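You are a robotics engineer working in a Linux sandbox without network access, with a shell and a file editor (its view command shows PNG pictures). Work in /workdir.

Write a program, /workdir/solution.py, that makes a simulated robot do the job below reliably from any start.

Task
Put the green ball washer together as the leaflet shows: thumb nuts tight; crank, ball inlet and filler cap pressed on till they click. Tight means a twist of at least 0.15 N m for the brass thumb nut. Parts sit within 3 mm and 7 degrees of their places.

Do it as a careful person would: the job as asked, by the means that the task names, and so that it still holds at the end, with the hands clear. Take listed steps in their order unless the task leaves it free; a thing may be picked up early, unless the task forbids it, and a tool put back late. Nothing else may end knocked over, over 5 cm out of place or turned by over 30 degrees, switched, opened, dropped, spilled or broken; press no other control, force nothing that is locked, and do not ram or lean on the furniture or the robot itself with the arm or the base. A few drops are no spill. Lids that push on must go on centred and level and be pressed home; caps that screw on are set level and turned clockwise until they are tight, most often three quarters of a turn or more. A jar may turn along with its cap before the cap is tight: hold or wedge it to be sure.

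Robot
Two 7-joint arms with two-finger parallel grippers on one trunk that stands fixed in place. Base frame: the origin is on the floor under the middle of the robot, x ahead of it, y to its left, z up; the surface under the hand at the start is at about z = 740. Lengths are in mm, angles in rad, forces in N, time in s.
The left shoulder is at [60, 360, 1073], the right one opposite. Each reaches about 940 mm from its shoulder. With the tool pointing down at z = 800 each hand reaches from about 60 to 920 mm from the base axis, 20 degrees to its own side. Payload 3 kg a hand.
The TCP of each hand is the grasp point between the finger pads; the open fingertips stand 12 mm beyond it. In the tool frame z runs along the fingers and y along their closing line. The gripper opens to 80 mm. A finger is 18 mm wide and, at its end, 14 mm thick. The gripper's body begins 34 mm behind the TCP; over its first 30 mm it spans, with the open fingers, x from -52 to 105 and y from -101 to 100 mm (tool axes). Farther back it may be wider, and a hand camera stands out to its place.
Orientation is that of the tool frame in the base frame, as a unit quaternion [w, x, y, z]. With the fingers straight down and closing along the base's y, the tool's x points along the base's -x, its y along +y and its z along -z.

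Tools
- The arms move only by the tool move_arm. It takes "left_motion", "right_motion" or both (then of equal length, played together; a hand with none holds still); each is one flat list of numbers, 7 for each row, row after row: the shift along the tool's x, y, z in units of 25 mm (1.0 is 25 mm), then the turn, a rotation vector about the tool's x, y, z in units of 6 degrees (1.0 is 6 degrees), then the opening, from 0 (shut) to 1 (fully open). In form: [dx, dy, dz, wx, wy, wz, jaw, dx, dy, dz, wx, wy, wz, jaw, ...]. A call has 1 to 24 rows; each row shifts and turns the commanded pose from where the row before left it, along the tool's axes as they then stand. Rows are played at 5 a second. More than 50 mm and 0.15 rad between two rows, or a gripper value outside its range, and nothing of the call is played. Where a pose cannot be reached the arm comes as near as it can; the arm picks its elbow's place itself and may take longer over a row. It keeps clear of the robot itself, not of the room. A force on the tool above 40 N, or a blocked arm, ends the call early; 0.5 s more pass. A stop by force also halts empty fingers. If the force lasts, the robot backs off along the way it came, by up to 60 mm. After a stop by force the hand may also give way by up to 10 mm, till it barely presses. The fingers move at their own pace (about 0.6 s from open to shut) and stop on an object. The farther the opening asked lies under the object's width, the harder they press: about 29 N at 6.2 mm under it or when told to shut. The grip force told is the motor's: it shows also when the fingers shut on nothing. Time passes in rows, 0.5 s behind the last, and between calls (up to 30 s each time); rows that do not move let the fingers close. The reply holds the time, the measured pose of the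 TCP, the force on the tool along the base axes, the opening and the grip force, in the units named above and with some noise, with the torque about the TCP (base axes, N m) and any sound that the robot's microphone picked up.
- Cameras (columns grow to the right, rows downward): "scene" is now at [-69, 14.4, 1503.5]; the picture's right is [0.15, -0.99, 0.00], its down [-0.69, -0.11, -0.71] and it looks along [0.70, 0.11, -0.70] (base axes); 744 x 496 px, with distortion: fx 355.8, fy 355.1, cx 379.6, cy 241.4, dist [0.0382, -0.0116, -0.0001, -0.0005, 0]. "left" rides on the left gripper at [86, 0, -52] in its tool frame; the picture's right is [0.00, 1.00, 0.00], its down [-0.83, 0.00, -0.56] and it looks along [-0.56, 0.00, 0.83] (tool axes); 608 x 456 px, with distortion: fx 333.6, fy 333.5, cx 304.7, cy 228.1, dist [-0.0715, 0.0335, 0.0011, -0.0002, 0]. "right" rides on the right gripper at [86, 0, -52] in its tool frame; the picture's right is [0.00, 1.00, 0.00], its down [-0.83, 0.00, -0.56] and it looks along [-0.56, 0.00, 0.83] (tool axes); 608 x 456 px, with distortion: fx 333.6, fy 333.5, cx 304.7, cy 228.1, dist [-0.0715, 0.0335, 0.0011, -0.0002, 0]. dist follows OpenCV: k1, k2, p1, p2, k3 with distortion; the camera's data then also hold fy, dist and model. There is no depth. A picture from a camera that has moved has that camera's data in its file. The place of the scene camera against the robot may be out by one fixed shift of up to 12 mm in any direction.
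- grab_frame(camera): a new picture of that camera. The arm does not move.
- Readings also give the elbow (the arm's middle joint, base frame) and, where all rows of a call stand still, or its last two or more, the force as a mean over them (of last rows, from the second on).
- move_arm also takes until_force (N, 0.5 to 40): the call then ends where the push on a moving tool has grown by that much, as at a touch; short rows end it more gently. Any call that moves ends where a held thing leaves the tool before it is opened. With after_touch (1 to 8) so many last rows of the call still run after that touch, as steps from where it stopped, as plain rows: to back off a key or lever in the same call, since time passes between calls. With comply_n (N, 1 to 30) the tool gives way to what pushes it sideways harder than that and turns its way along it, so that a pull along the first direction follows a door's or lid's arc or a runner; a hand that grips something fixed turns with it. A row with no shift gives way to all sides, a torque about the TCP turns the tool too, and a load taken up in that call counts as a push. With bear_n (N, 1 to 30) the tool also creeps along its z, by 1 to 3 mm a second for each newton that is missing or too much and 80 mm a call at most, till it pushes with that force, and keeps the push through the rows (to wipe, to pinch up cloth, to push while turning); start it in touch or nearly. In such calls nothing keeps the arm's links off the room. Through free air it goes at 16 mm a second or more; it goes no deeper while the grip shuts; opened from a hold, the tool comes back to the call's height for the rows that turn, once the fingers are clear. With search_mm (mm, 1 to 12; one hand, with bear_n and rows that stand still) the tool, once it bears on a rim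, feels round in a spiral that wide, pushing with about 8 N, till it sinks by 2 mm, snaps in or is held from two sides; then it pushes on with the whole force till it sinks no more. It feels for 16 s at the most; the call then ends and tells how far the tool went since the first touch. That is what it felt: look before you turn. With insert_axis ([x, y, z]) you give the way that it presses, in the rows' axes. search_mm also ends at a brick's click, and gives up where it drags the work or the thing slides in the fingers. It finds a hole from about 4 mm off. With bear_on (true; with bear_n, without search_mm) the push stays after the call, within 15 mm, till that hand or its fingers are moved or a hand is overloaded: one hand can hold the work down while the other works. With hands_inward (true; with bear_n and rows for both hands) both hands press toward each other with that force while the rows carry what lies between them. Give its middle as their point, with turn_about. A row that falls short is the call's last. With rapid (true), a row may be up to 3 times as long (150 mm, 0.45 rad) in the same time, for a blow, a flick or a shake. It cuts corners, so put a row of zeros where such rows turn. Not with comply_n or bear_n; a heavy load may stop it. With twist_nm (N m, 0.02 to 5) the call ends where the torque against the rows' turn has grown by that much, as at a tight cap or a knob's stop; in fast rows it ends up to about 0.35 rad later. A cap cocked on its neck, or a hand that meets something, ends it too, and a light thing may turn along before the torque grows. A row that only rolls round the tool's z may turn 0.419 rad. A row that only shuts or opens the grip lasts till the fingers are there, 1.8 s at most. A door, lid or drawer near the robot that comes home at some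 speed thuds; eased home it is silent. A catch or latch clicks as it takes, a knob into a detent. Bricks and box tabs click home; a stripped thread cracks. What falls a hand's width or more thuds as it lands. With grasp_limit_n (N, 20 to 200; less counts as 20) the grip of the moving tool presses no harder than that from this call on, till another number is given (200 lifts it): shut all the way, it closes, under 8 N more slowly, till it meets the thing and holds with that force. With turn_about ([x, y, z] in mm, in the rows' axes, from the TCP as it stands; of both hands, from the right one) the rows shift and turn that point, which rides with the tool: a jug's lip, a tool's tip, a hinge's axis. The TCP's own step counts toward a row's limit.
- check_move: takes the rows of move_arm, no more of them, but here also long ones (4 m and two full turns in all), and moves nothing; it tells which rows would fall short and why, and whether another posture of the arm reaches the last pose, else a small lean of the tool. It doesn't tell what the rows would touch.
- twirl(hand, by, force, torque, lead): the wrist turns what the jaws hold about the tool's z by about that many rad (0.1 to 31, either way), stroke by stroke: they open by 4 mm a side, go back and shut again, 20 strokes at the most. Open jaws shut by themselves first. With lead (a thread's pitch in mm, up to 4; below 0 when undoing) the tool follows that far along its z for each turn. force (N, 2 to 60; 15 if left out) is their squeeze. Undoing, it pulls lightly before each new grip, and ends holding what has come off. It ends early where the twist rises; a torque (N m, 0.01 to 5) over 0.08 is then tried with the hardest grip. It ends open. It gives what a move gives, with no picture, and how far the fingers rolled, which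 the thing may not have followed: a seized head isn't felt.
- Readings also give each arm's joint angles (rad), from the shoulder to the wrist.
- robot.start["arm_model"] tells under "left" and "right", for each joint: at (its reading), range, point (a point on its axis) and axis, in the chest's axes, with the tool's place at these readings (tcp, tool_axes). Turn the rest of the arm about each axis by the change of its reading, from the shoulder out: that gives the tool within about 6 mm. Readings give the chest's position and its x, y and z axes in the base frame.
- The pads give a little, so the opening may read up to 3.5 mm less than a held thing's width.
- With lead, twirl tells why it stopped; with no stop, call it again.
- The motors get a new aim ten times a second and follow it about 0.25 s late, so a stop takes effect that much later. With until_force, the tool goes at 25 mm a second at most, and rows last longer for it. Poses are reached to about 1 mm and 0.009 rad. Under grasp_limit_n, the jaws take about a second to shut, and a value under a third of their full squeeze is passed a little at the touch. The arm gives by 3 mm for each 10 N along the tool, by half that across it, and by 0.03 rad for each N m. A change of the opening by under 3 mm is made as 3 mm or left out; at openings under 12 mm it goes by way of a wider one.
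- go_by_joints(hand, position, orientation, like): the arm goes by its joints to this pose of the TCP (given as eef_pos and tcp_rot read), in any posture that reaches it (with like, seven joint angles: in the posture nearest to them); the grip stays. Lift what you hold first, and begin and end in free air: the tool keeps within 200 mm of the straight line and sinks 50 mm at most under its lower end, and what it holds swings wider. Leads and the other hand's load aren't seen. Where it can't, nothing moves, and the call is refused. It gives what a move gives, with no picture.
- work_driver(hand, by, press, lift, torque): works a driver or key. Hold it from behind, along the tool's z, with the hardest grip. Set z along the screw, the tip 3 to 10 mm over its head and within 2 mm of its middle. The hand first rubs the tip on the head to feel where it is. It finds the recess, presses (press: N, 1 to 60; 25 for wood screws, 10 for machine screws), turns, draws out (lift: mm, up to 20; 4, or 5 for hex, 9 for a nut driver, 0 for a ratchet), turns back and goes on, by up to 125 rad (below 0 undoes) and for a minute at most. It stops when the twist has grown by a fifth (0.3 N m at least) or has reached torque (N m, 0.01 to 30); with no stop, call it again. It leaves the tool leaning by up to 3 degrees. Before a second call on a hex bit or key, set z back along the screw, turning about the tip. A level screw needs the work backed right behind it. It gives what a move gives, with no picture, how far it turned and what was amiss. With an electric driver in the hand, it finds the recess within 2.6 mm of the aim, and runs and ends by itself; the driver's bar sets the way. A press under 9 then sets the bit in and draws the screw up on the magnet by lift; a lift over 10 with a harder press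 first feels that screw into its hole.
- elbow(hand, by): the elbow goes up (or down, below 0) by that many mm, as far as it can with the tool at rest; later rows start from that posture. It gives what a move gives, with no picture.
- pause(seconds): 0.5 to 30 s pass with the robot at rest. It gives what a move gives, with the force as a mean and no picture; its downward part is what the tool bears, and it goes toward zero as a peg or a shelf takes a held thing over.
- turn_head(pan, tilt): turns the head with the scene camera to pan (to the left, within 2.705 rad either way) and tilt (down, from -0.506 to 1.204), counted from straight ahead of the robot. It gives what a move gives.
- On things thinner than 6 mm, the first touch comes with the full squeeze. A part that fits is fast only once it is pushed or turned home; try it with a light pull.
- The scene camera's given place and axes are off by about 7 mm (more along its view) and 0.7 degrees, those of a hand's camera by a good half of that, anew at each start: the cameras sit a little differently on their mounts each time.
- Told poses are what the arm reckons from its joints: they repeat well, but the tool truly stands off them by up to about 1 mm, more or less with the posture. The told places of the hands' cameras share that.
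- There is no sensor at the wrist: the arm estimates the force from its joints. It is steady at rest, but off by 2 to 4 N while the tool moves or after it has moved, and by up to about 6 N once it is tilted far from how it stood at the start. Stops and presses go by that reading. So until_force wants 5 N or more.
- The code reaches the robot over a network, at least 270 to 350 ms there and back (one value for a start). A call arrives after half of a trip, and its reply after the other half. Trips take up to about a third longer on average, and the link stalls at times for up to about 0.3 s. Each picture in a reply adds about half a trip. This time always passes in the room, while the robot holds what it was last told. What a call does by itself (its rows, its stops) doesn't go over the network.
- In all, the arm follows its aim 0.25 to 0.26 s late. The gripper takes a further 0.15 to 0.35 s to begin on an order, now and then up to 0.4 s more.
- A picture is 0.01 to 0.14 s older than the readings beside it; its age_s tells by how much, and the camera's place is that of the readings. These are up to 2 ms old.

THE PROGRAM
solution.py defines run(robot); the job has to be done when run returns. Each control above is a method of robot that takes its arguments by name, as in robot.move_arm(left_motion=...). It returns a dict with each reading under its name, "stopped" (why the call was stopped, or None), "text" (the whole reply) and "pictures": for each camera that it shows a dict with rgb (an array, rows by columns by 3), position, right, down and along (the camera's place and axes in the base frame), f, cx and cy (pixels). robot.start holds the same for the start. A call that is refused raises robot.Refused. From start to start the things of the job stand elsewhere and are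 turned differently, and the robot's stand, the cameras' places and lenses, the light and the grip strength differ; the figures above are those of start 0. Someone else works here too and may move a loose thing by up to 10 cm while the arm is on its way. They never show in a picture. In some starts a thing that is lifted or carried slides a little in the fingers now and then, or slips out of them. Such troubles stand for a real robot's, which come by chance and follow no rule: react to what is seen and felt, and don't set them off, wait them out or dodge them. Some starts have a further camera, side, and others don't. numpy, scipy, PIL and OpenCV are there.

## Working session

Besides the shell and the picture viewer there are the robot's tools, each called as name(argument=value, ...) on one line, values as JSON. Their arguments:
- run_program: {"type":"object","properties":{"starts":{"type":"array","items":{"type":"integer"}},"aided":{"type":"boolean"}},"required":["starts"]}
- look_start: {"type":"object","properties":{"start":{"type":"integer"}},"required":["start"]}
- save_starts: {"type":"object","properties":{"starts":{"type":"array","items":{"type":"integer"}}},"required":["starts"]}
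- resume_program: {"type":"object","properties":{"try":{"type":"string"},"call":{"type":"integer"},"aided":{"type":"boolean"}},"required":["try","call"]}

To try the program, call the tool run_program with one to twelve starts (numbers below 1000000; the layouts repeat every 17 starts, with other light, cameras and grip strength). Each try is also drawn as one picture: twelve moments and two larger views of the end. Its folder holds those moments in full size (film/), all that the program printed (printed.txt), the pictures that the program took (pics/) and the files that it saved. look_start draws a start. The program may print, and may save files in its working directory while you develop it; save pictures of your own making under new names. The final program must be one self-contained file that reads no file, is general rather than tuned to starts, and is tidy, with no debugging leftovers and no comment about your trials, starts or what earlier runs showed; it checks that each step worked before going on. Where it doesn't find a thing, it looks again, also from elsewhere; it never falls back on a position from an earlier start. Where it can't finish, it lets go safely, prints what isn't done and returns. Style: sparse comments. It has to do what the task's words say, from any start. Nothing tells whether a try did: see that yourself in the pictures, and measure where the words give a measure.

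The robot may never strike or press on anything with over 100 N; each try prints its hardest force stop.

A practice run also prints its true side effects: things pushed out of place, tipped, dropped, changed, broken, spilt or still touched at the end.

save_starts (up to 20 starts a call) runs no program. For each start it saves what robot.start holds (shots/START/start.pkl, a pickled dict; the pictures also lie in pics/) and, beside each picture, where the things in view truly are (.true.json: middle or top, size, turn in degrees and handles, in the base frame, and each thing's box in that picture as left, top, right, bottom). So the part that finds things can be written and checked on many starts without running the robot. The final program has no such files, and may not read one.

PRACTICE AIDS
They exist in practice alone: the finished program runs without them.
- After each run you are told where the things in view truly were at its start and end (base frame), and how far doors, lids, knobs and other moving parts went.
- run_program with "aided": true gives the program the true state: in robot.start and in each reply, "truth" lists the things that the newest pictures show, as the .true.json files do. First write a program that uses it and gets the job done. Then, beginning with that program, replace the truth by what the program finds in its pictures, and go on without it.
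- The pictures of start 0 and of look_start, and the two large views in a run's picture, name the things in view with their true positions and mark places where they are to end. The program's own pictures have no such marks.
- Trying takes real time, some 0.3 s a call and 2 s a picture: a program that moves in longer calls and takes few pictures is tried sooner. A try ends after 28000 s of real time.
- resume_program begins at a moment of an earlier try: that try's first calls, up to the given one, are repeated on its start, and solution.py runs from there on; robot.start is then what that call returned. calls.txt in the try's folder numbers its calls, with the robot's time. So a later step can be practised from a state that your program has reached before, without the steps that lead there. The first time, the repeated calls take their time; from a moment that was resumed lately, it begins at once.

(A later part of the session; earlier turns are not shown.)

```bash
cd /workdir; ls; ls src dev; wc -l src/*; ls -d runs/* tries/* 2>/dev/null | tail -20
```

```text
dev
log.txt
pics
runs
shots
solution.py
src
src_bak1
src_bak2
src_bak3
src_bak4
src_bak5
src_bak6
src_bak7
start0
v
dev:
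ba.py
base.py
build.py
cs.py
dims.py
ex1.py
harness.py
inhand.py
kin.py
last.py
leaflets.pkl
lib.py
log.sh
map.py
mc.py
mont.py
motion.py
names.py
ob.py
q1.py
q2.py
q3.py
q4.py
q5.py
q6.py
q7.py
q8.py
q9.py
show.py
src_old
st.py
sub.py
sum.py
t.py
t2.py
tcal.py
tools.py
tp.py
tru.py
truth.py
why.py
x1.py
x2.py
x3.py
x4.py
x5.py
x6.py
x7.py
x8.py
x9.py

src:
a_geom.py
b_models.py
c_vision.py
d_kit.py
e_find.py
f_arm.py
g_bench.py
h_plan.py
i_job.py
   237 src/a_geom.py
   174 src/b_models.py
   216 src/c_vision.py
   195 src/d_kit.py
   201 src/e_find.py
   184 src/f_arm.py
   390 src/g_bench.py
   160 src/h_plan.py
   446 src/i_job.py
  2203 total
runs/032_start129
runs/032_start132
runs/032_start134
runs/032_start135
runs/032_start136
runs/032_start137
runs/032_start139
runs/032_start141
runs/033_start114
runs/033_start128
runs/033_start132
runs/033_start137
runs/033_start141
runs/033_start142
runs/033_start143
runs/033_start144
runs/033_start146
runs/033_start147
runs/033_start150
runs/033_start152
```

View /workdir/v/a.png

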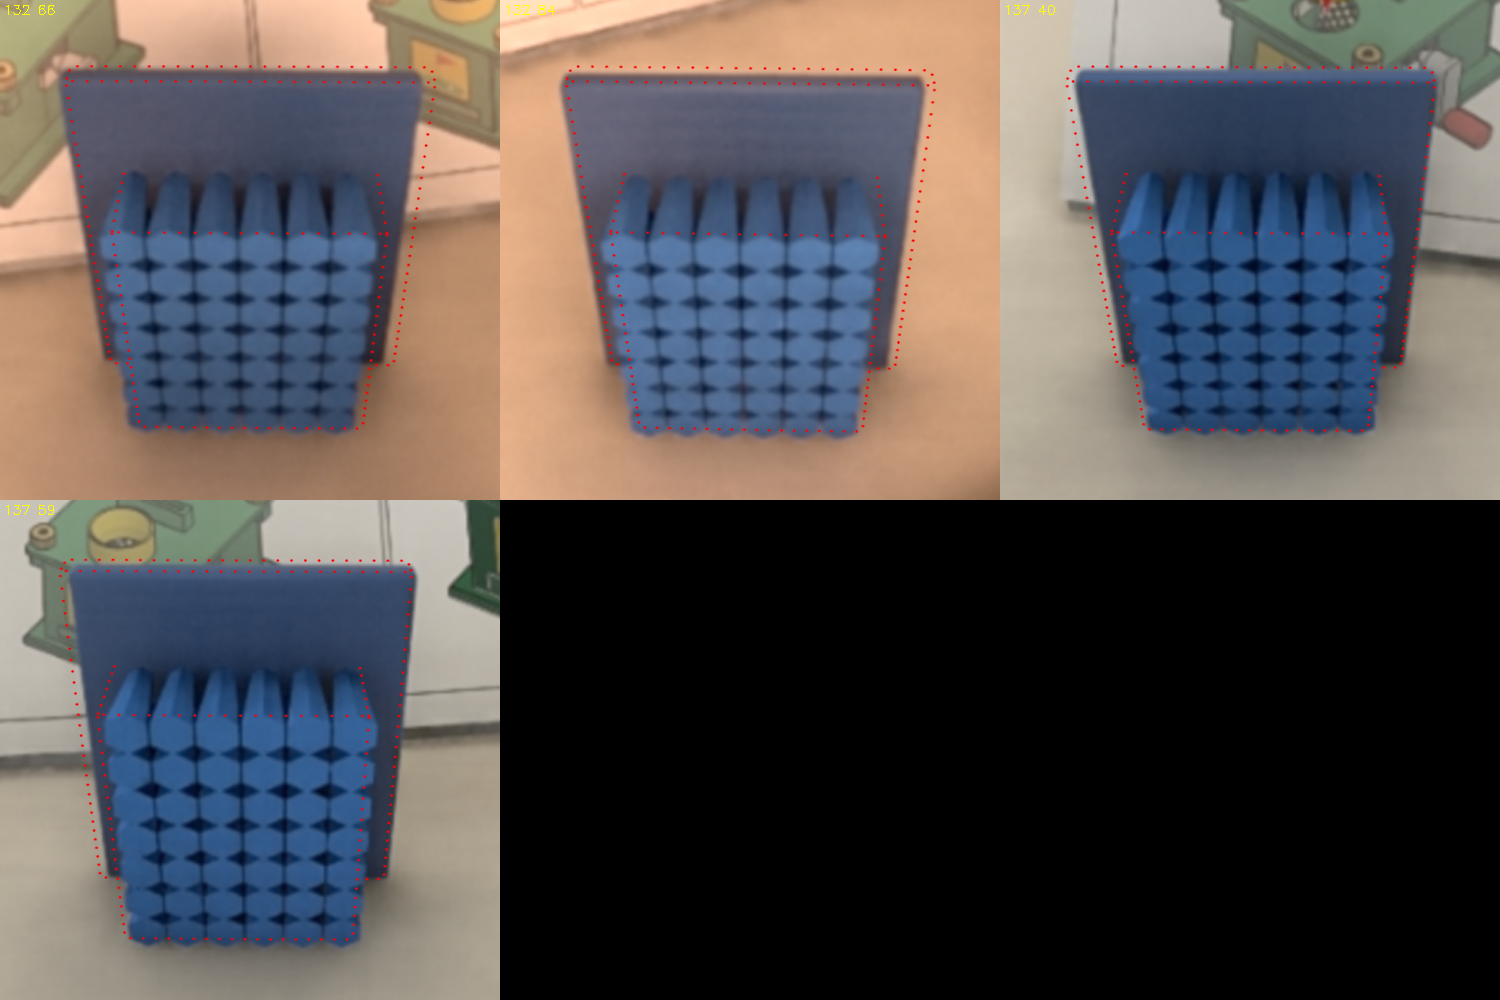

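```bash
cd /workdir; cat src/a_geom.py src/b_models.py
```

```text
"""Assembles the green ball washer with two arms and their hand cameras."""
import re
from collections import Counter, namedtuple
from functools import cached_property, lru_cache

import cv2
import numpy as np
from scipy.optimize import least_squares
from scipy.spatial import Delaunay, cKDTree
from scipy.spatial.distance import cdist
from scipy.spatial.transform import Rotation

X, Y, Z = np.eye(3)
inv = np.linalg.inv
rad = np.radians


# ---------------------------------------------------------------- poses

def unit(v):
    return v / np.maximum(np.linalg.norm(v, axis=-1, keepdims=True), 1e-9)


def shift(x=0.0, y=0.0, z=0.0):
    T = np.eye(4)
    T[:3, 3] = x, y, z
    return T


def turn(vector):
    T = np.eye(4)
    T[:3, :3] = cv2.Rodrigues(np.asarray(vector, float))[0]
    return T


def rx(deg):
    return turn(X * rad(deg))


def ry(deg):
    return turn(Y * rad(deg))


def rz(deg):
    return turn(Z * rad(deg))


def twist(v):
    """A small motion: three shifts in mm, then a rotation vector in degrees."""
    return shift(*v[:3]) @ turn(rad(v[3:6]))


def twists(*axes):
    """All small motions made of the values given for each of the six numbers."""
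    v = np.stack(np.meshgrid(*axes, indexing='ij'), -1).reshape(-1, 6).astype(float)
    T = np.tile(np.eye(4), (len(v), 1, 1))
    T[:, :3, :3], T[:, :3, 3] = Rotation.from_rotvec(rad(v[:, 3:])).as_matrix(), v[:, :3]
    return T


def spread(most, step):
    return np.arange(-round(most / step), round(most / step) + 1) * step


def pose_of(position, axes):
    u, _, vt = np.linalg.svd(np.asarray(axes, float))
    T = shift(*position)
    T[:3, :3] = u @ vt
    return T


def distance(A, B):
    return np.linalg.norm(A[:3, 3] - B[:3, 3])


def rotvec(T):
    return Rotation.from_matrix(T[:3, :3]).as_rotvec()


def angle(A, B):
    return np.degrees(np.linalg.norm(rotvec(inv(A) @ B)))


def apply(T, points):
    return points @ T[:3, :3].T + T[:3, 3]


def placed(T, position):
    T = T.copy()
    T[:3, 3] = position
    return T


def between(A, B, part):
    return placed(A @ turn(rotvec(inv(A) @ B) * part), A[:3, 3] + (B[:3, 3] - A[:3, 3]) * part)


def heading(T):
    return np.degrees(np.arctan2(T[1, 0] - T[0, 1], T[0, 0] + T[1, 1]))


DOWN = ry(180)
ALONG_X = np.array([[0, 0, 1, 0], [1, 0, 0, 0], [0, 1, 0, 0], [0, 0, 0, 1.0]])
ALONG_Y = np.array([[1, 0, 0, 0], [0, 0, 1, 0], [0, 1, 0, 0], [0, 0, 0, 1.0]])


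# ---------------------------------------------------------------- solids

def arc(x, y, radius, start=0.0, stop=360.0, count=24, closed=False):
    a = rad(np.linspace(start, stop, count, endpoint=closed))
    return np.c_[x + radius * np.cos(a), y + radius * np.sin(a)]


class Solid:
    """A union of convex prisms, with points sampled on its edges and its skin."""

    def __init__(self, step=2.0, bevel=0.3):
        self.step, self.bevel = step, bevel
        self.hulls, self.bounds, self.colours, self.prints, self.lines, self.patches = ([] for _ in range(6))

    def add_edge(self, T, a, b, n1, n2, radius, kind=0):
        count = max(1, round(np.linalg.norm(b - a) / self.step))
        points = apply(T, a + np.outer((np.arange(count) + 0.5) / count, b - a))
        rest = np.r_[(np.array([unit(b - a), n1, n2]) @ T[:3, :3].T).ravel(), radius, kind]
        self.lines.append(np.c_[points, np.tile(rest, (count, 1))])

    def prism(self, outline, low, high, colour, T=np.eye(4), bevel=None, edges=True):
        bevel = self.bevel if bevel is None else bevel
        a = np.c_[np.array(outline, float), np.zeros(len(outline))]
        if np.cross(a, np.roll(a, -1, 0))[:, 2].sum() < 0:
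            a = a[::-1]
        b = np.roll(a, -1, 0)
        out = unit(np.cross(b - a, Z))
        normals = np.r_[out, [Z, -Z]] @ T[:3, :3].T
        offsets = np.r_[(out * a).sum(1), high, -low] + normals @ T[:3, 3]
        self.hulls.append((normals, offsets))
        self.bounds.append(apply(T, np.r_[a + low * Z, a + high * Z]))
        self.colours.append(colour)
        levels = np.linspace(low, high, max(2, round((high - low) / self.step)) * 2 + 1)[1::2]
        for i in range(len(a)):
            count = max(1, round(np.linalg.norm(b[i] - a[i]) / self.step))
            row = a[i] + np.outer((np.arange(count) + 0.5) / count, b[i] - a[i])
            self.add_skin(T, (row[:, None] + levels[:, None] * Z).reshape(-1, 3), out[i], colour)
            if edges:
                self.add_edge(T, a[i] + high * Z, b[i] + high * Z, out[i], Z, bevel)
                self.add_edge(T, a[i] + low * Z, b[i] + low * Z, out[i], -Z, bevel)
                smooth = out[i] @ out[i - 1] > 0.9
                self.add_edge(T, a[i] + low * Z, a[i] + high * Z, out[i - 1], out[i], bevel, kind=smooth)
        axes = [np.linspace(p, q, max(1, round((q - p) / self.step)) * 2 + 1)[1::2]
                for p, q in zip(a.min(0), a.max(0))]
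        grid = np.stack(np.meshgrid(*axes), -1).reshape(-1, 3)
        grid = grid[(grid @ out.T < (out * a).sum(1)).all(1)]
        self.add_skin(T, grid + high * Z, Z, colour)
        self.add_skin(T, grid + low * Z, -Z, colour)

    def add_skin(self, T, points, normal, colour):
        self.patches.append(np.c_[apply(T, points), np.tile(np.r_[T[:3, :3] @ normal, colour], (len(points), 1))])

    def box(self, x0, x1, y0, y1, z0, z1, colour, **how):
        self.prism([(x0, y0), (x1, y0), (x1, y1), (x0, y1)], z0, z1, colour, **how)

    def rod(self, x, y, radius, low, high, colour, **how):
        self.prism(arc(x, y, radius * 1.003, count=28), low, high, colour, **how)

    def tube(self, inner, outer, low, high, colour):
        a, b = arc(0, 0, inner * 1.002, count=32), arc(0, 0, outer * 1.002, count=32)
        for i in range(32):
            self.prism([a[i], b[i], b[i - 1], a[i - 1]], low, high, colour, edges=False)
            for ring, sign in ((a, -1), (b, 1)):
                p, q, r = np.c_[ring[[i - 2, i - 1, i]], np.zeros(3)]
                before, out = sign * unit(p + q), sign * unit(q + r)
                self.add_edge(np.eye(4), q + high * Z, r + high * Z, out, Z, self.bevel)
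                self.add_edge(np.eye(4), q + low * Z, r + low * Z, out, -Z, self.bevel)
                if sign > 0:
                    self.add_edge(np.eye(4), q + low * Z, q + high * Z, before, out, self.bevel, kind=1)

    def mark(self, outline, level, T=np.eye(4), side=1, colour=None):
        """An outline on a flat face: the rim of a hole or the border of a print."""
        a = np.c_[np.array(outline, float), np.full(len(outline), level)]
        for p, q in zip(a, np.roll(a, -1, 0)):
            self.add_edge(T, p, q, side * Z, side * Z, 0.0, kind=2)
        if colour:
            self.prints.append((apply(T, a), side * T[:3, 2], colour))

    def depth(self, points):
        """About how far points lie outside the solid; negative inside."""
        return np.maximum.reduceat(points @ self.normals.T - self.offsets, self.first, axis=1).min(1)

    def finish(self):
        self.normals = np.concatenate([h[0] for h in self.hulls]).astype(np.float32)
        self.offsets = np.concatenate([h[1] for h in self.hulls]).astype(np.float32)
        self.first = np.cumsum([0] + [len(h[1]) for h in self.hulls[:-1]])
        self.corners = np.concatenate(self.bounds)
        self.cuts = np.cumsum([len(b) for b in self.bounds])[:-1]
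        self.middle = (self.corners.min(0) + self.corners.max(0)) / 2
        self.radius = np.linalg.norm(self.corners - self.middle, axis=1).max()
        e = np.concatenate(self.lines or [np.zeros((0, 14))])
        p, n1, n2 = e[:, :3], e[:, 6:9], e[:, 9:12]
        free = self.depth(p + 0.02 * (n1 + n2)) > 0
        for a, b in ((n1, n2), (n2, n1)):
            free &= self.depth(p + 0.02 * a - 0.1 * unit(b - a * (a * b).sum(1, keepdims=True))) > 0
        self.edges = e[free | (e[:, 13] == 2)]
        skin = np.concatenate(self.patches)
        self.skin = skin[self.depth(skin[:, :3] + 0.1 * skin[:, 3:6]) > 0]
        cloud = np.r_[self.edges[:, :3], self.skin[:, :3]]
        self.cloud = cloud[np.unique(np.floor(cloud / 3.5), axis=0, return_index=True)[1]].astype(np.float32)
        return self

    def hides(self, eye, points):
        """Which points the solid covers as seen from the eye."""
        near = (self.normals @ eye - self.offsets).astype(np.float32)
        rate = (points - eye).astype(np.float32) @ self.normals.T
        rate[np.abs(rate) < 1e-6] = 1e-6
        at = -near / rate
        enter = np.maximum.reduceat(np.where(rate < 0, at, 0), self.first, axis=1)
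        leave = np.minimum.reduceat(np.where(rate > 0, at, 1), self.first, axis=1)
        return (enter < leave).any(1)

    def seen_edges(self, eye):
        """Visible edge points, their directions, and how rounded they look (0 for outlines and marks)."""
        e = self.edges
        f1, f2 = (((eye - e[:, :3]) * e[:, k:k + 3]).sum(1) > 0 for k in (6, 9))
        rim = f1 != f2
        keep = rim | (f1 & (e[:, 13] != 1))
        e, rim = e[keep], rim[keep]
        p, along, n1, n2, radius = e[:, :3], e[:, 3:6], e[:, 6:9], e[:, 9:12], e[:, 12:13]
        side = unit(np.cross(along, eye - p))
        out = np.where(rim[:, None], side * np.sign((side * (n1 + n2)).sum(1, keepdims=True)), unit(n1 + n2))
        free = ~self.hides(eye, p + 0.1 * out + 0.3 * unit(eye - p))
        p = p + radius * (out - (n1 + n2) / (1 + (n1 * n2).sum(1, keepdims=True)))
        return p[free], along[free], np.where(rim, 0, radius[:, 0])[free]

    def seen_skin(self, eye, most=400):
        s = self.skin[(unit(eye - self.skin[:, :3]) * self.skin[:, 3:6]).sum(1) > 0.15]
        s = s[np.linspace(0, len(s) - 1, min(most, len(s))).astype(int)]
        return s[~self.hides(eye, s[:, :3] + 0.2 * s[:, 3:6])]

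# ---------------------------------------------------------------- shapes, in mm: x away from the robot, y left, z up

TABLE, GREEN, BLUE, YELLOW, RED, BLACK, PALE, WOOD, SLATE = range(9)


def make_tub():
    s = Solid(4.0, 0.2)
    s.box(-97.8, 97.8, -71.5, 71.5, 0, 8.5, GREEN, bevel=2)
    for a in (1, -1):
        s.box(a * 85, a * 90, -55, 55, 8.5, 99, GREEN, bevel=1)
        s.box(a * 70, a * 85, -30, 30, 8.5, 37.2, GREEN, bevel=1.5)
        wall = sorted((a * 50, a * 55))
        s.box(-12.2, 12.2, *wall, 8.5, 51, GREEN)
        for b in (1, -1):
            s.prism([(b * 12.2, 8.5), (b * 85, 8.5), (b * 85, 99), (b * 14.2, 99), (b * 12.2, 97)], *wall, GREEN, ALONG_Y)
            s.box(b * 66, b * 84, a * 55, a * 72, 83, 97.5, GREEN, bevel=1.5)
            s.rod(b * 75, a * 63, 3, 97.5, 116, PALE, bevel=1)
            s.box(a * 76.6, a * 85, b * 25.7, b * 30, 37.2, 75, GREEN)
            s.box(a * 76.6, a * 78.6, b * 20.7, b * 25.7, 37.2, 75, GREEN)
    s.mark([(-30.3, 35), (30.3, 35), (30.3, 86), (-30.3, 86)], -90.2, ALONG_X, side=-1, colour=YELLOW)
    return s.finish()


def make_bearing(height, colour, level):
    s = Solid(1.5, 0.3)
    groove = arc(0, 0, 5.6, 0, 180, 7, closed=True)
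    for (x0, z0), (x1, z1) in zip(groove, groove[1:]):
        s.prism([(x0, level(z0)), (x1, level(z1)), (x1, level(height)), (x0, level(height))], -6.9, 6.9, colour, ALONG_Y)
    for a in (1, -1):
        s.box(a * 5.6, a * 11.5, -6.9, 6.9, 0, height, colour)
        for b in (1, -1):
            s.box(a * 11.5, a * 16.8, b * 3.1, b * 6.9, 0, height, colour)
    return s.finish()


def make_pad():
    s = Solid(2.0, 0.4)
    s.box(-2, 2, -25, 25, 0, 60, SLATE)
    s.box(-16, -2, -18.3, 18.3, 1.2, 45.4, BLUE, bevel=1)
    return s.finish()


def make_roller():
    s = Solid(2.0, 0.3)
    for low, high in ((-81.5, -22), (22, 61)):
        s.rod(0, 0, 5, low, high, PALE, T=ALONG_Y)
    for y in (42.3, -42.3, -66.3):
        s.rod(0, 0, 8, y - 2.1, y + 2.1, PALE, T=ALONG_Y)
    s.rod(0, 0, 25.7, -22, 22, PALE, T=ALONG_Y, bevel=1.5)
    return s.finish()


def make_crank():
    s = Solid(1.5, 0.5)
    s.rod(0, 0, 10, -16, 0, PALE, T=ALONG_Y)
    plate = np.r_[arc(6, 5.6, 4, 0, 90, 5, True), arc(-6, 5.6, 4, 90, 180, 5, True), arc(0, -42, 10, 180, 360, 13, True)]
    s.prism(plate, -20.4, -16, PALE, ALONG_Y)
    s.rod(0, -42, 8.3, -24.4, -20.4, RED, T=ALONG_Y, edges=False)
    s.rod(0, -42, 9.7, -54.3, -24.4, RED, T=ALONG_Y, bevel=1.6)
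    s.mark(arc(0, 0, 5.25), 0, ALONG_Y)
    return s.finish()


def make_lid():
    s = Solid(3.0, 0.5)
    corners = ((1, 1, 0), (-1, 1, 90), (-1, -1, 180), (1, -1, 270))
    s.prism(np.concatenate([arc(a * 83, b * 66, 8, t, t + 90, 5, True) for a, b, t in corners]), 0, 5, GREEN)
    s.box(-1, 13, -35.3, 35.3, 5, 25, GREEN)
    s.mark([(3.6, -30.5), (8.3, -30.5), (8.3, 30.5), (3.6, 30.5)], 25)
    s.mark(arc(-47, 0, 25.3, count=48), 5)
    s.mark(arc(55, 0, 10.7), 5)
    for a, b, _ in corners:
        s.mark(arc(a * 75, b * 63, 3.6, count=12), 5)
    return s.finish()


def make_nut():
    s = Solid(1.5, 1.2)
    s.rod(0, 0, 11, 0, 12, YELLOW)
    s.mark(arc(0, 0, 3.5, count=14), 12)
    s.mark(arc(0, 0, 3.5, count=14), 0, side=-1)
    return s.finish()


def make_inlet():
    s = Solid(3.0, 0.5)
    s.tube(26.3, 29, 7, 31, YELLOW)
    s.tube(22, 24.8, 0, 7, YELLOW)
    return s.finish()


def make_cap():
    s = Solid(1.5, 2.0)
    s.rod(0, 0, 15, 7, 20, BLUE)
    s.rod(0, 0, 10, 0, 7, BLUE)
    return s.finish()


def make_sign():
    s = Solid(2.0, 0.4)
    s.box(-2, 2, -30, 30, 0, 70, PALE)
    s.mark([(3.5, 44.4), (-18.1, 54), (3.5, 63.4)], -2.1, ALONG_X, side=-1, colour=RED)
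    return s.finish()


def make_rest(colour, *boxes):
    s = Solid(4.0)
    for box in boxes:
        s.box(*box, colour, edges=False)
    return s.finish()


def make_leaflet():
    s = Solid(8.0)
    s.box(0, 4, -210, 210, 0, 302, PALE, T=ry(25), edges=False)
    s.mark([(-210, 0), (210, 0), (210, 302), (-210, 302)], 0, ry(25) @ ALONG_X, side=-1)
    return s.finish()


def make_finger():
    """What a finger may hide, with y counted from its pad's face."""
    s = Solid(8.0)
    s.box(-10.8, 10.8, -0.5, 15, -6.3, 10.3, BLACK, edges=False)
    s.prism([(7, -5), (16, -5), (30, -22), (30, -36), (8, -36)], -11.5, 11.5, BLACK, ALONG_X, edges=False)
    return s.finish()


def make_finger_marks():
    """The sharp edges of the open fingers' dark pads, as the hand's camera sees them."""
    s = Solid(0.7)
    s.box(-1, 1, -1, 1, 200, 201, BLACK, edges=False)
    for side in (1, -1):
        for a, b in (((-9.6, 43, -5), (-9.6, 47.5, -5)), ((9.6, 42.5, 9), (9.6, 47.5, 9)),
                     ((9.6, 48.85, -3), (9.6, 48.85, 7)), ((-7.6, 48.85, -5), (7.6, 48.85, -5))):
            s.add_edge(np.eye(4), np.multiply(a, (1, side, 1)), np.multiply(b, (1, side, 1)), X, X, 0.0, kind=2)
    return s.finish()




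class Hand:
    """The room that a gripper with its camera, and what it holds, takes up."""

    def __init__(self, opening, load=None):
        plain, half = np.eye(4), opening / 2
        boxes = [(plain, (-20.5, -102, -104), (20.5, 102, -34)), (plain, (-32, -36, -104), (32, 36, -48)),
                 (plain, (-53, -16, -82), (-20, 16, -44)), (plain, (28, -13, -106), (95, 13, -70)),
                 (shift(86, 0, -52) @ ry(-34), (-14, -16, -38), (14, 16, -9)),
                 (plain, (-26, -93, -142), (26, 0, -104)), (plain, (-11, 0, -122), (11, 96, -104))]
        boxes += [(rz(yaw), (-45, -19, -160), (45, 19, -104)) for yaw in (0, 45, 90, 135)]
        for side in (plain, rz(180)):
            boxes += [(side, (-9.5, half, -6), (9.5, half + 14, 12)), (side, (-10.5, half, -16), (10.5, half + 21, -6)),
                      (side, (-10.5, half, -34), (10.5, half + 27, -16))]
        if load:
            boxes.append((load[1], load[0].corners.min(0), load[0].corners.max(0)))
        frames = [T @ shift(*np.add(low, high) / 2) for T, low, high in boxes]
        self.halves = np.float32([np.subtract(high, low) / 2 for _, low, high in boxes])
        self.axes = np.concatenate([T[:3, :3] for T in frames], 1).astype(np.float32)
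        self.offsets = np.concatenate([T[:3, 3] @ T[:3, :3] for T in frames]).astype(np.float32)
        signs = np.array(list(np.ndindex(2, 2, 2))) * 2 - 1
        self.corners = np.concatenate([apply(T, signs * h) for T, h in zip(frames, self.halves)])

    def clearance(self, T, cloud, level, most=25.0):
        """The gap between the hand at T and the points of a cloud or the table."""
        points = apply(inv(T).astype(np.float32), cloud)
        points = points[((points > self.corners.min(0) - most) & (points < self.corners.max(0) + most)).all(1)]
        beyond = np.abs(points @ self.axes - self.offsets).reshape(len(points), len(self.halves), 3) - self.halves
        gap = np.sqrt(np.square(np.maximum(beyond, 0)).sum(2).min(initial=most ** 2))
        return min(gap, 2 * (apply(T, self.corners)[:, 2].min() - level))


@lru_cache(None)
def bare_hand(opening):
    return Hand(min(80, opening))
```

```bash
cd /workdir; cat src/c_vision.py src/d_kit.py
```

```text
# ---------------------------------------------------------------- pictures

def blur(image, sigma):
    return cv2.GaussianBlur(image, (0, 0), sigma)


def disc(radius):
    return cv2.getStructuringElement(cv2.MORPH_ELLIPSE, (2 * round(radius) + 1,) * 2)


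class View:
    """One picture with its lens and the pose of its camera."""

    def __init__(self, picture, level=740.0):
        self.rgb = np.asarray(picture['rgb'])[..., :3]
        self.size = np.array(self.rgb.shape[1::-1])
        self.focal = np.array([picture['f'], picture.get('fy', picture['f'])])
        self.centre = np.array([picture['cx'], picture['cy']])
        self.lens = np.array(picture.get('dist', np.zeros(5)), float)
        self.pose = self.told = pose_of(picture['position'], np.transpose([picture[k] for k in ('right', 'down', 'along')]))
        self.level = level
        self.blockers = []
        tone = self.rgb.astype(np.float32)
        self.tone = blur(tone * np.float32(120 / np.percentile(tone, 70)), 0.6)

    def local(self, T):
        return inv(self.pose) @ T

    def project(self, points):
        """Pixels of points given in the camera's axes."""
        n = points[..., :2] / np.maximum(points[..., 2:], 1.0)
        x, y = n[..., 0], n[..., 1]
        k1, k2, p1, p2, k3 = self.lens
        r = np.minimum(x * x + y * y, 2.0)
        skew = np.stack([2 * p1 * x * y + p2 * (r + 2 * x * x), p1 * (r + 2 * y * y) + 2 * p2 * x * y], -1)
        pixels = (n * (1 + r * (k1 + r * (k2 + r * k3)))[..., None] + skew) * self.focal + self.centre
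        return np.clip(pixels, -9000, 9000)

    def pixels(self, points):
        return self.project(apply(inv(self.pose), points))

    def on_level(self, pixels, z):
        K = np.array([[self.focal[0], 0, self.centre[0]], [0, self.focal[1], self.centre[1]], [0, 0, 1]])
        n = cv2.undistortPoints(np.asarray(pixels, float).reshape(-1, 1, 2), K, self.lens).reshape(-1, 2)
        rays = np.c_[n, np.ones(len(n))] @ self.pose[:3, :3].T
        return self.pose[:3, 3] + rays * (z - self.pose[2, 3]) / np.minimum(rays[:, 2:], -1e-3)

    def shows(self, points, but=None):
        """Which points in the camera's axes lie in the picture with nothing known in front of them."""
        uv = self.project(points)
        ok = (points[:, 2] > 20) & (uv > 3).all(1) & (uv < self.size - 4).all(1)
        rays = unit(points)
        for owner, solid, T in self.blockers:
            if owner is not but:
                middle = apply(T, solid.middle)
                near = ok & (np.linalg.norm(np.cross(rays, middle), axis=1) < solid.radius)
                if near.any():
                    back = inv(T)
                    ok[near] = ~solid.hides(back[:3, 3], apply(back, points[near]))
        return ok

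    def paint(self, canvas, solid, T, colour=None, origin=(0, 0), zoom=1.0):
        """Draws a solid at T in the camera's axes, far pieces first."""
        points = apply(T, solid.corners)
        uv = np.round((self.project(points) - origin) * zoom * 8).astype(np.int32)
        pieces = zip(np.split(points, solid.cuts), np.split(uv, solid.cuts), solid.colours)
        for piece, corners, own in sorted(pieces, key=lambda p: -np.linalg.norm(p[0], axis=1).min()):
            if piece[:, 2].max() > 20:
                cv2.fillConvexPoly(canvas, cv2.convexHull(corners), colour or own, shift=3)
        for outline, normal, own in solid.prints:
            if (inv(T)[:3, 3] - outline[0]) @ normal > 0:
                corners = np.round((self.project(apply(T, outline)) - origin) * zoom * 8).astype(np.int32)
                cv2.fillConvexPoly(canvas, corners, colour or own, shift=3)
        return canvas

    def sample(self, image, pixels):
        uv = np.ascontiguousarray(pixels, np.float32).reshape(len(pixels), -1, 2)
        values = cv2.remap(image, uv, None, cv2.INTER_LINEAR, borderMode=cv2.BORDER_REPLICATE)
        return values.reshape(pixels.shape[:-1] + image.shape[2:])

    @cached_property
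    def colours(self):
        """The colour class of each pixel, judged against the table top near it."""
        log = np.log(blur(self.tone, 0.7) + 8)
        look = np.dstack([log[..., 0] - log[..., 1], log[..., 2] - log[..., 1], log.mean(2)])
        coarse = cv2.resize(look, None, fx=0.125, fy=0.125, interpolation=cv2.INTER_AREA)
        grid = np.mgrid[:coarse.shape[0], :coarse.shape[1]][::-1].reshape(2, -1).T * 8 + 3.5
        ground = self.on_level(grid, self.level).reshape(coarse.shape)
        bare = (np.abs(ground[..., 0] - 700) < 200) & (np.abs(ground[..., 1] - 80) < 520)
        bare &= (np.abs(coarse[..., :2] - (0.04, -0.12)) < 0.22).all(2) & (coarse[..., 2] > 4.2)
        table = np.float32([0.06, -0.13, 4.8])
        for band in (1.0, 0.1, 0.05):
            bare &= (np.abs(coarse - table) < (band, band, 5 * band)).all(2)
            table = np.median(coarse[bare], 0) if bare.sum() > 20 else table
        weight = bare[..., None].astype(np.float32)
        nearby = blur((coarse - table) * weight, 3) / (blur(weight, 3)[..., None] + 0.02)
        red, blue, light = np.moveaxis(look - table - cv2.resize(nearby, tuple(self.size)), 2, 0)
        slope = np.hypot(*np.gradient(look[..., 2]))
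        scale = self.focal[0] / max(self.pose[2, 3] - self.level, 100)
        odd = ((light > 0.1) | (blue > 0.055) | (slope > 0.045)).astype(np.uint8)
        odd = cv2.erode(cv2.morphologyEx(odd, cv2.MORPH_CLOSE, disc(2.5 * scale)), disc(1))
        dark = cv2.morphologyEx((light < -0.62).astype(np.uint8), cv2.MORPH_OPEN, disc(1.2 * scale))
        classes = np.where(odd, PALE, TABLE).astype(np.uint8)
        classes[(blue < -0.13) & (red > 0.06)] = WOOD
        classes[(dark > 0) & (blue > -0.1)] = BLACK
        classes[(blue < -0.42) & (red > -0.2)] = YELLOW
        classes[red < -0.3] = GREEN
        classes[(blue > 0.4) & (red < -0.25)] = BLUE
        classes[(red > 0.45) & (blue > -0.3)] = RED
        return classes

    @cached_property
    def grain(self):
        """The direction of the edge at each pixel as a doubled angle, its length telling how clear it is."""
        down, right = np.gradient(blur(self.tone, 0.5), axis=(0, 1))
        xx, yy, xy = (right * right).sum(2), (down * down).sum(2), (right * down).sum(2)
        power = xx + yy
        return np.dstack([xx - yy, 2 * xy]) / (power + 4 * np.sqrt(power) + 6)[..., None]

    def find_edges(self, pixels, normals, reach):
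        """Offset along each normal to the likeliest edge in reach, and how clear that edge is."""
        steps = np.arange(-reach - 1.5, reach + 1.6, 0.5)
        line = pixels[:, None] + steps[:, None] * normals[:, None]
        across = normals[:, None, ::-1] * (1.2, -1.2)
        profile = sum(self.sample(self.tone, line + k * across) for k in (-1, 0, 1)) / 3
        slope = np.linalg.norm(profile[:, 4:] - profile[:, :-4], axis=2) / 2
        left, mid, right = slope[:, :-2], slope[:, 1:-1], slope[:, 2:]
        steps = steps[3:-3]
        score = ((mid >= left) & (mid > right)) * mid / (mid + 12) * np.exp(-(steps / reach) ** 2)
        row, best = np.arange(len(mid)), score.argmax(1)
        left, mid, right = left[row, best], mid[row, best], right[row, best]
        offset = steps[best] + 0.25 * np.clip((right - left) / np.maximum(2 * mid - left - right, 1e-6), -1, 1)
        return offset, (score[row, best] > 0) * mid ** 2 / (mid ** 2 + 25)


def edge_scores(view, owner, solid, poses):
    """How well each of many like poses, in the camera's axes, lays the solid's edges along the picture's."""
    T = poses[len(poses) // 2]
    points, along, rounding = solid.seen_edges(inv(T)[:3, 3])
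    keep = np.flatnonzero(view.shows(apply(T, points), owner))
    if len(keep) < 8:
        return 1e-6 * (np.arange(len(poses)) == len(poses) // 2)
    keep = keep[np.linspace(0, len(keep) - 1, min(len(keep), 130)).astype(int)]
    uv, ahead = (view.project(p @ poses[:, :3, :3].transpose(0, 2, 1) + poses[:, None, :3, 3])
                 for p in (points[keep], points[keep] + 0.2 * along[keep]))
    x, y = np.moveaxis(unit(ahead - uv), 2, 0)
    grain, weight = view.sample(view.grain, uv), np.where(rounding[keep], 0.5, 1)
    return (grain[..., 0] * (y * y - x * x) - grain[..., 1] * 2 * x * y) @ weight / weight.sum()


def match_edges(view, owner, solid, T, reach):
    """Pairs the visible edges of a solid, at T in the camera's axes, with edges in the picture."""
    points, along, rounding = solid.seen_edges(inv(T)[:3, 3])
    keep = view.shows(apply(T, points), owner)
    points, along, rounding, outline = points[keep], along[keep], rounding[keep], rounding[keep] == 0
    uv = view.project(apply(T, points))
    direction = view.project(apply(T, points + 0.2 * along)) - uv
    normals = unit(direction)[:, ::-1] * (1, -1)
    if len(points) == 0:
        return points, uv, normals, np.zeros(0), np.zeros(0)
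    offset, clear = view.find_edges(uv, normals, reach)
    spacing = np.linalg.norm(direction, axis=1) * solid.step / 0.2
    weight = np.minimum(1, spacing / 2.5) / (1 + (rounding * view.focal[0] / apply(T, points)[:, 2]) ** 4)
    pairs = cKDTree(uv).query_pairs(reach + 1.5 + np.median(spacing) / 2, output_type='ndarray')
    a, b = np.r_[pairs, pairs[:, ::-1]].T
    gap = ((uv[b] - uv[a]) * normals[a]).sum(1)
    twin = (np.abs((normals[a] * normals[b]).sum(1)) > 0.9) & (np.abs(gap) < reach + 1.5)
    twin &= np.linalg.norm(np.cross(points[b] - points[a], along[a]), axis=1) > 1.2
    a, b, gap = a[twin], b[twin], gap[twin]
    # Edges that lie this close merge: the picture's edge may be anywhere between them.
    low, high = np.zeros((2, len(uv)))
    np.minimum.at(low, a, gap)
    np.maximum.at(high, a, gap)
    offset = offset - 0.8 * np.clip(offset, np.maximum(low, -3), np.minimum(high, 3))
    weight[a] *= 0.6
    weight[a[outline[b] & ~outline[a]]] *= 0.15
    return points, uv + offset[:, None] * normals, normals, clear, weight


def fit_edges(sightings, slack, reaches=(6, 4, 2.5, 2), start=None):
    """Fits x so that each (view, owner, solid, pose(x) in the camera's axes) lies on the picture's edges.

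    slack is how far each number of x may be from zero. Returns x and, for each sighting,
    the share of its edges that were found in place.
    """
    slack = np.asarray(slack, float)
    x = np.zeros(len(slack)) if start is None else np.array(start, float)
    for reach in reaches:
        matches = [match_edges(view, owner, solid, pose(x), reach) for view, owner, solid, pose in sightings]
        clear, weight = (np.concatenate([m[k] for m in matches]) for k in (3, 4))

        def misses(x):
            return np.concatenate([((s[0].project(apply(s[3](x), m[0])) - m[1]) * m[2]).sum(1)
                                   for s, m in zip(sightings, matches)])

        miss = misses(x)
        J = np.stack([(misses(x + 0.01 * e) - miss) / 0.01 for e in np.eye(len(x))], 1)
        step = np.zeros(len(x))
        for scale in (0.8, 0.5, 0.3, 0.25, 0.25):
            w = clear * weight / (1 + ((miss + J @ step) / (scale * reach)) ** 2) ** 2
            step = -np.linalg.solve((J.T * w) @ J + np.diag(slack ** -2), (J.T * w) @ miss + x / slack ** 2)
        x = x + step
    hits = weight * np.minimum(1, 2 * clear) * (np.abs(miss + J @ step) < 1.0)
    ends = np.cumsum([len(m[3]) for m in matches])[:-1]
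    return x, [h.sum() / (w.sum() + 2) for h, w in zip(np.split(hits, ends), np.split(weight, ends))]


def fit_pose(view, thing, T, slack, reaches=(4, 2.5, 2), about=None):
    """Fits a thing near T in the camera's axes, moving it along the axes of a frame (its own at its middle if none)."""
    solid = thing.kind.solid
    about = T @ shift(*solid.middle) if about is None else about
    rest = inv(about) @ T
    x, (share,) = fit_edges([(view, thing, solid, lambda x: about @ twist(x) @ rest)], slack, reaches)
    return about @ twist(x) @ rest, share


# ---------------------------------------------------------------- the kit

UPRIGHT = np.eye(4)
HALF_TURN = (UPRIGHT, rz(180))
ROUND = tuple(rz(yaw) for yaw in range(0, 360, 15))

# A way to lie on the table: the part's pose, the colour it is then sought by, and what it rests in.
Stand = namedtuple('Stand', 'pose colour rest')


class Kind:
    """A sort of part: its shape, how it may lie (the usual way first) and how it is held.

    grips are sure enough to fit it with; spare grips only serve to move it or turn it over;
    alike are the turns that leave it looking the same.
    """

    def __init__(self, name, solid, count=0, stands=(), grips=(), spare=(), alike=(UPRIGHT,)):
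        self.name, self.solid, self.count = name, solid, count
        self.stands, self.grips, self.spare, self.alike = stands, grips, spare, alike

    @cached_property
    def skewed(self):
        """For each way to lie, grips from all sides that serve to get it into the open."""
        grips = []
        for stand, _, rest in self.stands:
            corners = apply(stand, self.solid.corners)
            for yaw in self.headings(stand, 7.5) if rest is None else ():
                low, high = (f(corners @ rz(yaw)[:3, :3], 0) for f in (np.min, np.max))
                at, width = inv(stand) @ rz(yaw) @ shift(*(low + high)[:2] / 2), high[1] - low[1]
                grips += [Grip(grip.pose, width, grip.cost + 12, stand[2, :3])
                          for grip in from_above(high[2] / 2 - 4, width, [0], spread(48, 8), at) if width < 68]
        return grips

    def headings(self, pose, step):
        """The headings in which it looks different when it lies like that."""
        up = pose[2, :3]
        return np.arange(0, 360 / sum(up @ T[:3, :3] @ up > 0.999 for T in self.alike), step)

    def spins(self, pose):
        return len(self.headings(pose, 30)) > 1

    def nearest(self, pose, other):
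        """Of the poses that look the same as this one, the one nearest to the other."""
        return min((pose @ T for T in self.alike), key=lambda T: angle(T, other))


class Thing:
    """A thing on the table; its state is 'fixed', 'loose', 'held' or 'seated'.

    range is the least distance it was seen from (more, if only in part), share the part of its edges last found.
    """

    def __init__(self, kind, pose, state, rest=None):
        self.kind, self.pose, self.state, self.rest = kind, pose, state, rest
        self.range, self.share = np.inf, 0.0

    @property
    def middle(self):
        return apply(self.pose, self.kind.solid.middle)


class Grip:
    """The tool's pose on a part, the width between the fingers, and how much the grip is shunned.

    In a skewed grip the part may turn as the fingers close; it must lie with a certain side up.
    """

    def __init__(self, pose, width, cost=0.0, up=None):
        self.pose, self.width, self.cost, self.up, self.skewed = pose, width, cost, up, up is not None


class Seat:
    """A part's place on the tub.

    entry is how high above it the part first meets the washer, gap and drop how far at least and
    at most it is left to slide by itself, short how far from home it may stop till it is pressed
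    or screwed on, press tells whether it must click, asides are the offsets with which to try it
    in turn, turns are the ways round in which it may sit and faults the ways it may sit wrongly.
    """

    def __init__(self, name, kind, pose, entry, gap=0.0, drop=0.0, short=0.0, press=False, way=Z,
                 asides=(0 * Z,), turns=None, faults=()):
        self.name, self.kind, self.pose, self.way, self.asides = name, kind, pose, way, asides
        self.entry, self.gap, self.drop, self.short, self.press = entry, gap, drop, short, press
        self.usual, self.turns, self.faults = pose, turns or kind.alike, faults
        self.thing = self.arm = None
        self.fast = self.done = False
        self.tries = self.searches = self.dead_ends = 0


def lying(solid, colour, *turns):
    return [Stand(shift(z=-apply(T, solid.corners)[:, 2].min()) @ T, colour, None) for T in (UPRIGHT, *turns)]


def from_above(floor, width, yaws, tilts=spread(30, 10), at=UPRIGHT, cost=0.0):
    """Grips whose fingertips reach down to a height over a place on the part."""
    return [Grip(at @ shift(z=floor + 12 * np.cos(rad(tilt)) + 9.5 * abs(np.sin(rad(tilt)))) @ rz(yaw) @ ry(-tilt) @ DOWN,
                 width, cost + abs(tilt) / 10) for yaw in yaws for tilt in tilts]


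def all_round(solid, width, at):
    """Grips that close along the y of a place on the part, from every side, with the fingertips short of its far faces."""
    corners = apply(inv(at), solid.corners)
    low, high = corners.min(0) + 1.2, corners.max(0) - 1.2
    grips = []
    for side in (quarter + slant for quarter in range(0, 360, 90) for slant in (0, 18, 33, 42, 48, 57, 72)):
        back, across = ry(side)[:3, 2], 9.5 * np.abs(ry(side)[:3, 0])
        tip = np.where(back > 0.5, np.maximum(-8 * back, low + across), -8 * back)
        tip = np.where(back < -0.5, np.minimum(tip, high - across), tip)
        grips += [Grip(at @ shift(*tip + 12 * back) @ ry(side) @ DOWN @ T, width, 6) for T in HALF_TURN]
    return [grip for grip in grips if bare_hand(width + 9).clearance(grip.pose, solid.cloud, -np.inf) > 2.5]


def pad_kind():
    s = make_pad()
    grips = from_above(46, 50, (0, 180), spread(40, 10)) + from_above(47, 4, (90, -90), cost=4)
    return Kind('brush pad', s, 2, lying(s, BLUE, ry(90), ry(-90)), grips, all_round(s, 50, shift(z=42)))


def bearing_kind(name, s, grips):
    middle = shift(*s.middle)
    spare = all_round(s, 13.8, middle) + all_round(s, 33.6, middle @ rz(90))
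    return Kind(name, s, 2, lying(s, s.colours[0], rx(90), rx(180), ry(90)), grips, spare, HALF_TURN)


def round_kind(name, s, count, width, level, grips, turns, alike=ROUND):
    return Kind(name, s, count, lying(s, s.colours[0], *turns), grips, all_round(s, width, shift(z=level)), alike)


def roller_kind():
    s = make_roller()
    return Kind('roller', s, 1, [Stand(shift(z=32), PALE, CRADLE), *lying(s, PALE)],
                [Grip(T @ shift(z=18.5) @ DOWN, 44) for T in HALF_TURN], alike=tuple(ry(spin) for spin in range(0, 360, 10)))


def crank_kind():
    s = make_crank()
    grips = [grip for side in (90, -90) for grip in from_above(-7, 19.4, (90, -90), spread(20, 10), shift(0, -39.5, -42) @ ry(side))]
    spare = [grip for side in (90, -90) for grip in from_above(-7, 20.4, (0, 180), at=shift(0, -10.2, 0) @ ry(side), cost=6)]
    return Kind('crank', s, 1, lying(s, RED, ry(-90), ry(90))[1:], grips, spare)


def lid_kind():
    s = make_lid()
    grips = from_above(8, 70.6, (0, 180), spread(10, 10), shift(6)) + from_above(8, 14, (90, -90), [0], shift(6))
    return Kind('lid', s, 1, lying(s, GREEN), grips)


def sign_kind():
    s = make_sign()
    grips = from_above(50, 60, (0, 180), spread(40, 10)) + from_above(50, 4, (90, -90), cost=4) + all_round(s, 60, shift(z=48))
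    return Kind('sign', s, 1, [Stand(shift(z=5), WOOD, STAND), *lying(s, PALE, ry(90), ry(-90))[1:]], grips)


CRADLE = Kind('cradle', make_rest(WOOD, (-33, 33, -41, 41, 0, 5), (15, 23, -41, 41, 5, 11), (-23, -15, -41, 41, 5, 11)))
STAND = Kind('stand', make_rest(WOOD, (-20, 20, -40, 40, 0, 5), (2.5, 9, -40, 40, 5, 22), (-9, -2.5, -40, 40, 5, 22)))
TUB = Kind('tub', make_tub(), grips=from_above(89, 11, (90, -90), [0], shift(-85)))
LEAFLET = Kind('leaflet', make_leaflet())
PAD, ROLLER, CRANK, LID, SIGN = pad_kind(), roller_kind(), crank_kind(), lid_kind(), sign_kind()
LOWER = bearing_kind('lower bearing', make_bearing(16, PALE, lambda z: 16 - z),
                     from_above(5, 13.8, [0]) + from_above(3, 33.6, [90]) + from_above(8, 33.6, [90], spread(30, 5), cost=5))
UPPER = bearing_kind('upper bearing', make_bearing(31, BLACK, lambda z: z),
                     from_above(15, 13.8, [0], spread(40, 10)) + from_above(17, 33.6, [90]))
NUT = round_kind('thumb nut', make_nut(), 4, 22, 6,
                 from_above(3, 22, [0], [0]) + from_above(3, 22, [0], (-24, -16, -8, 8, 16, 24), cost=16),
                 [ry(90)], ROUND + tuple(T @ shift(z=12) @ rx(180) for T in ROUND))
INLET = round_kind('ball inlet', make_inlet(), 1, 58, 18, from_above(12, 58, [0], spread(20, 10)), [ry(90), ry(180)])
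CAP = round_kind('filler cap', make_cap(), 1, 30, 13, from_above(10, 30, [0]), [ry(90), ry(180)])
PARTS = (LID, ROLLER, SIGN, CRANK, INLET, PAD, CAP, NUT, UPPER, LOWER)
FINGER, FINGER_MARKS = make_finger(), make_finger_marks()


def leaflet_order():
    """The seats in the order of the leaflet's steps."""
    sides = (('right', -1), ('left', 1))
    one_edge_out = [shift(0, 25 * y) @ rz(-yaw * y) @ shift(0, -25 * y) for _, y in sides for yaw in (12, 22)]
    return [
        *(Seat(f'{end} brush pad', PAD, rz(yaw) @ shift(81.3, 0, 38.5), 62, 1, 24, faults=one_edge_out)
          for end, yaw in (('far', 0), ('near', 180))),
        *(Seat(f'{side} lower bearing', LOWER, shift(-0.4, 52.5 * y, 52), 48, 1, 16, faults=[shift(z=16) @ rx(180)])
          for side, y in sides),
        # The roller is let go before it touches the light bearings, which must not be leant on.
        Seat('roller', ROLLER, shift(z=67.4), 38, 8, 8, asides=np.outer((0, 1.3, -1.3, 2.5, -2.5), Y),
             faults=[rz(180), *(shift(0, 2 * y, 4.3) @ rx(4.7 * y) for _, y in sides)]),
        *(Seat(f'{side} upper bearing', UPPER, shift(-0.4, 52.5 * y, 68), 32, 1, 10, asides=np.outer((0.5, 1.4, 2.3), y * Y))
          for side, y in sides),
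        Seat('crank', CRANK, shift(0, -68.4, 67.4) @ ry(-90), 14, short=6, press=True, way=-Y, turns=(UPRIGHT, ry(180))),
        Seat('lid', LID, shift(z=99.8), 17),
        *(Seat(f'{end} {side} thumb nut', NUT, shift(75 * x, 63 * y, 104.8), 12, short=8.5)
          for end, x in (('near', -1), ('far', 1)) for side, y in sides[::-x]),
        Seat('filler cap', CAP, shift(55, 0, 97.8), 7, short=4, press=True),
        Seat('ball inlet', INLET, shift(-47, 0, 97.8), 7, short=4, press=True),
        Seat('sign', SIGN, shift(5.95, 0, 104.8), 20, short=12),
    ]
```

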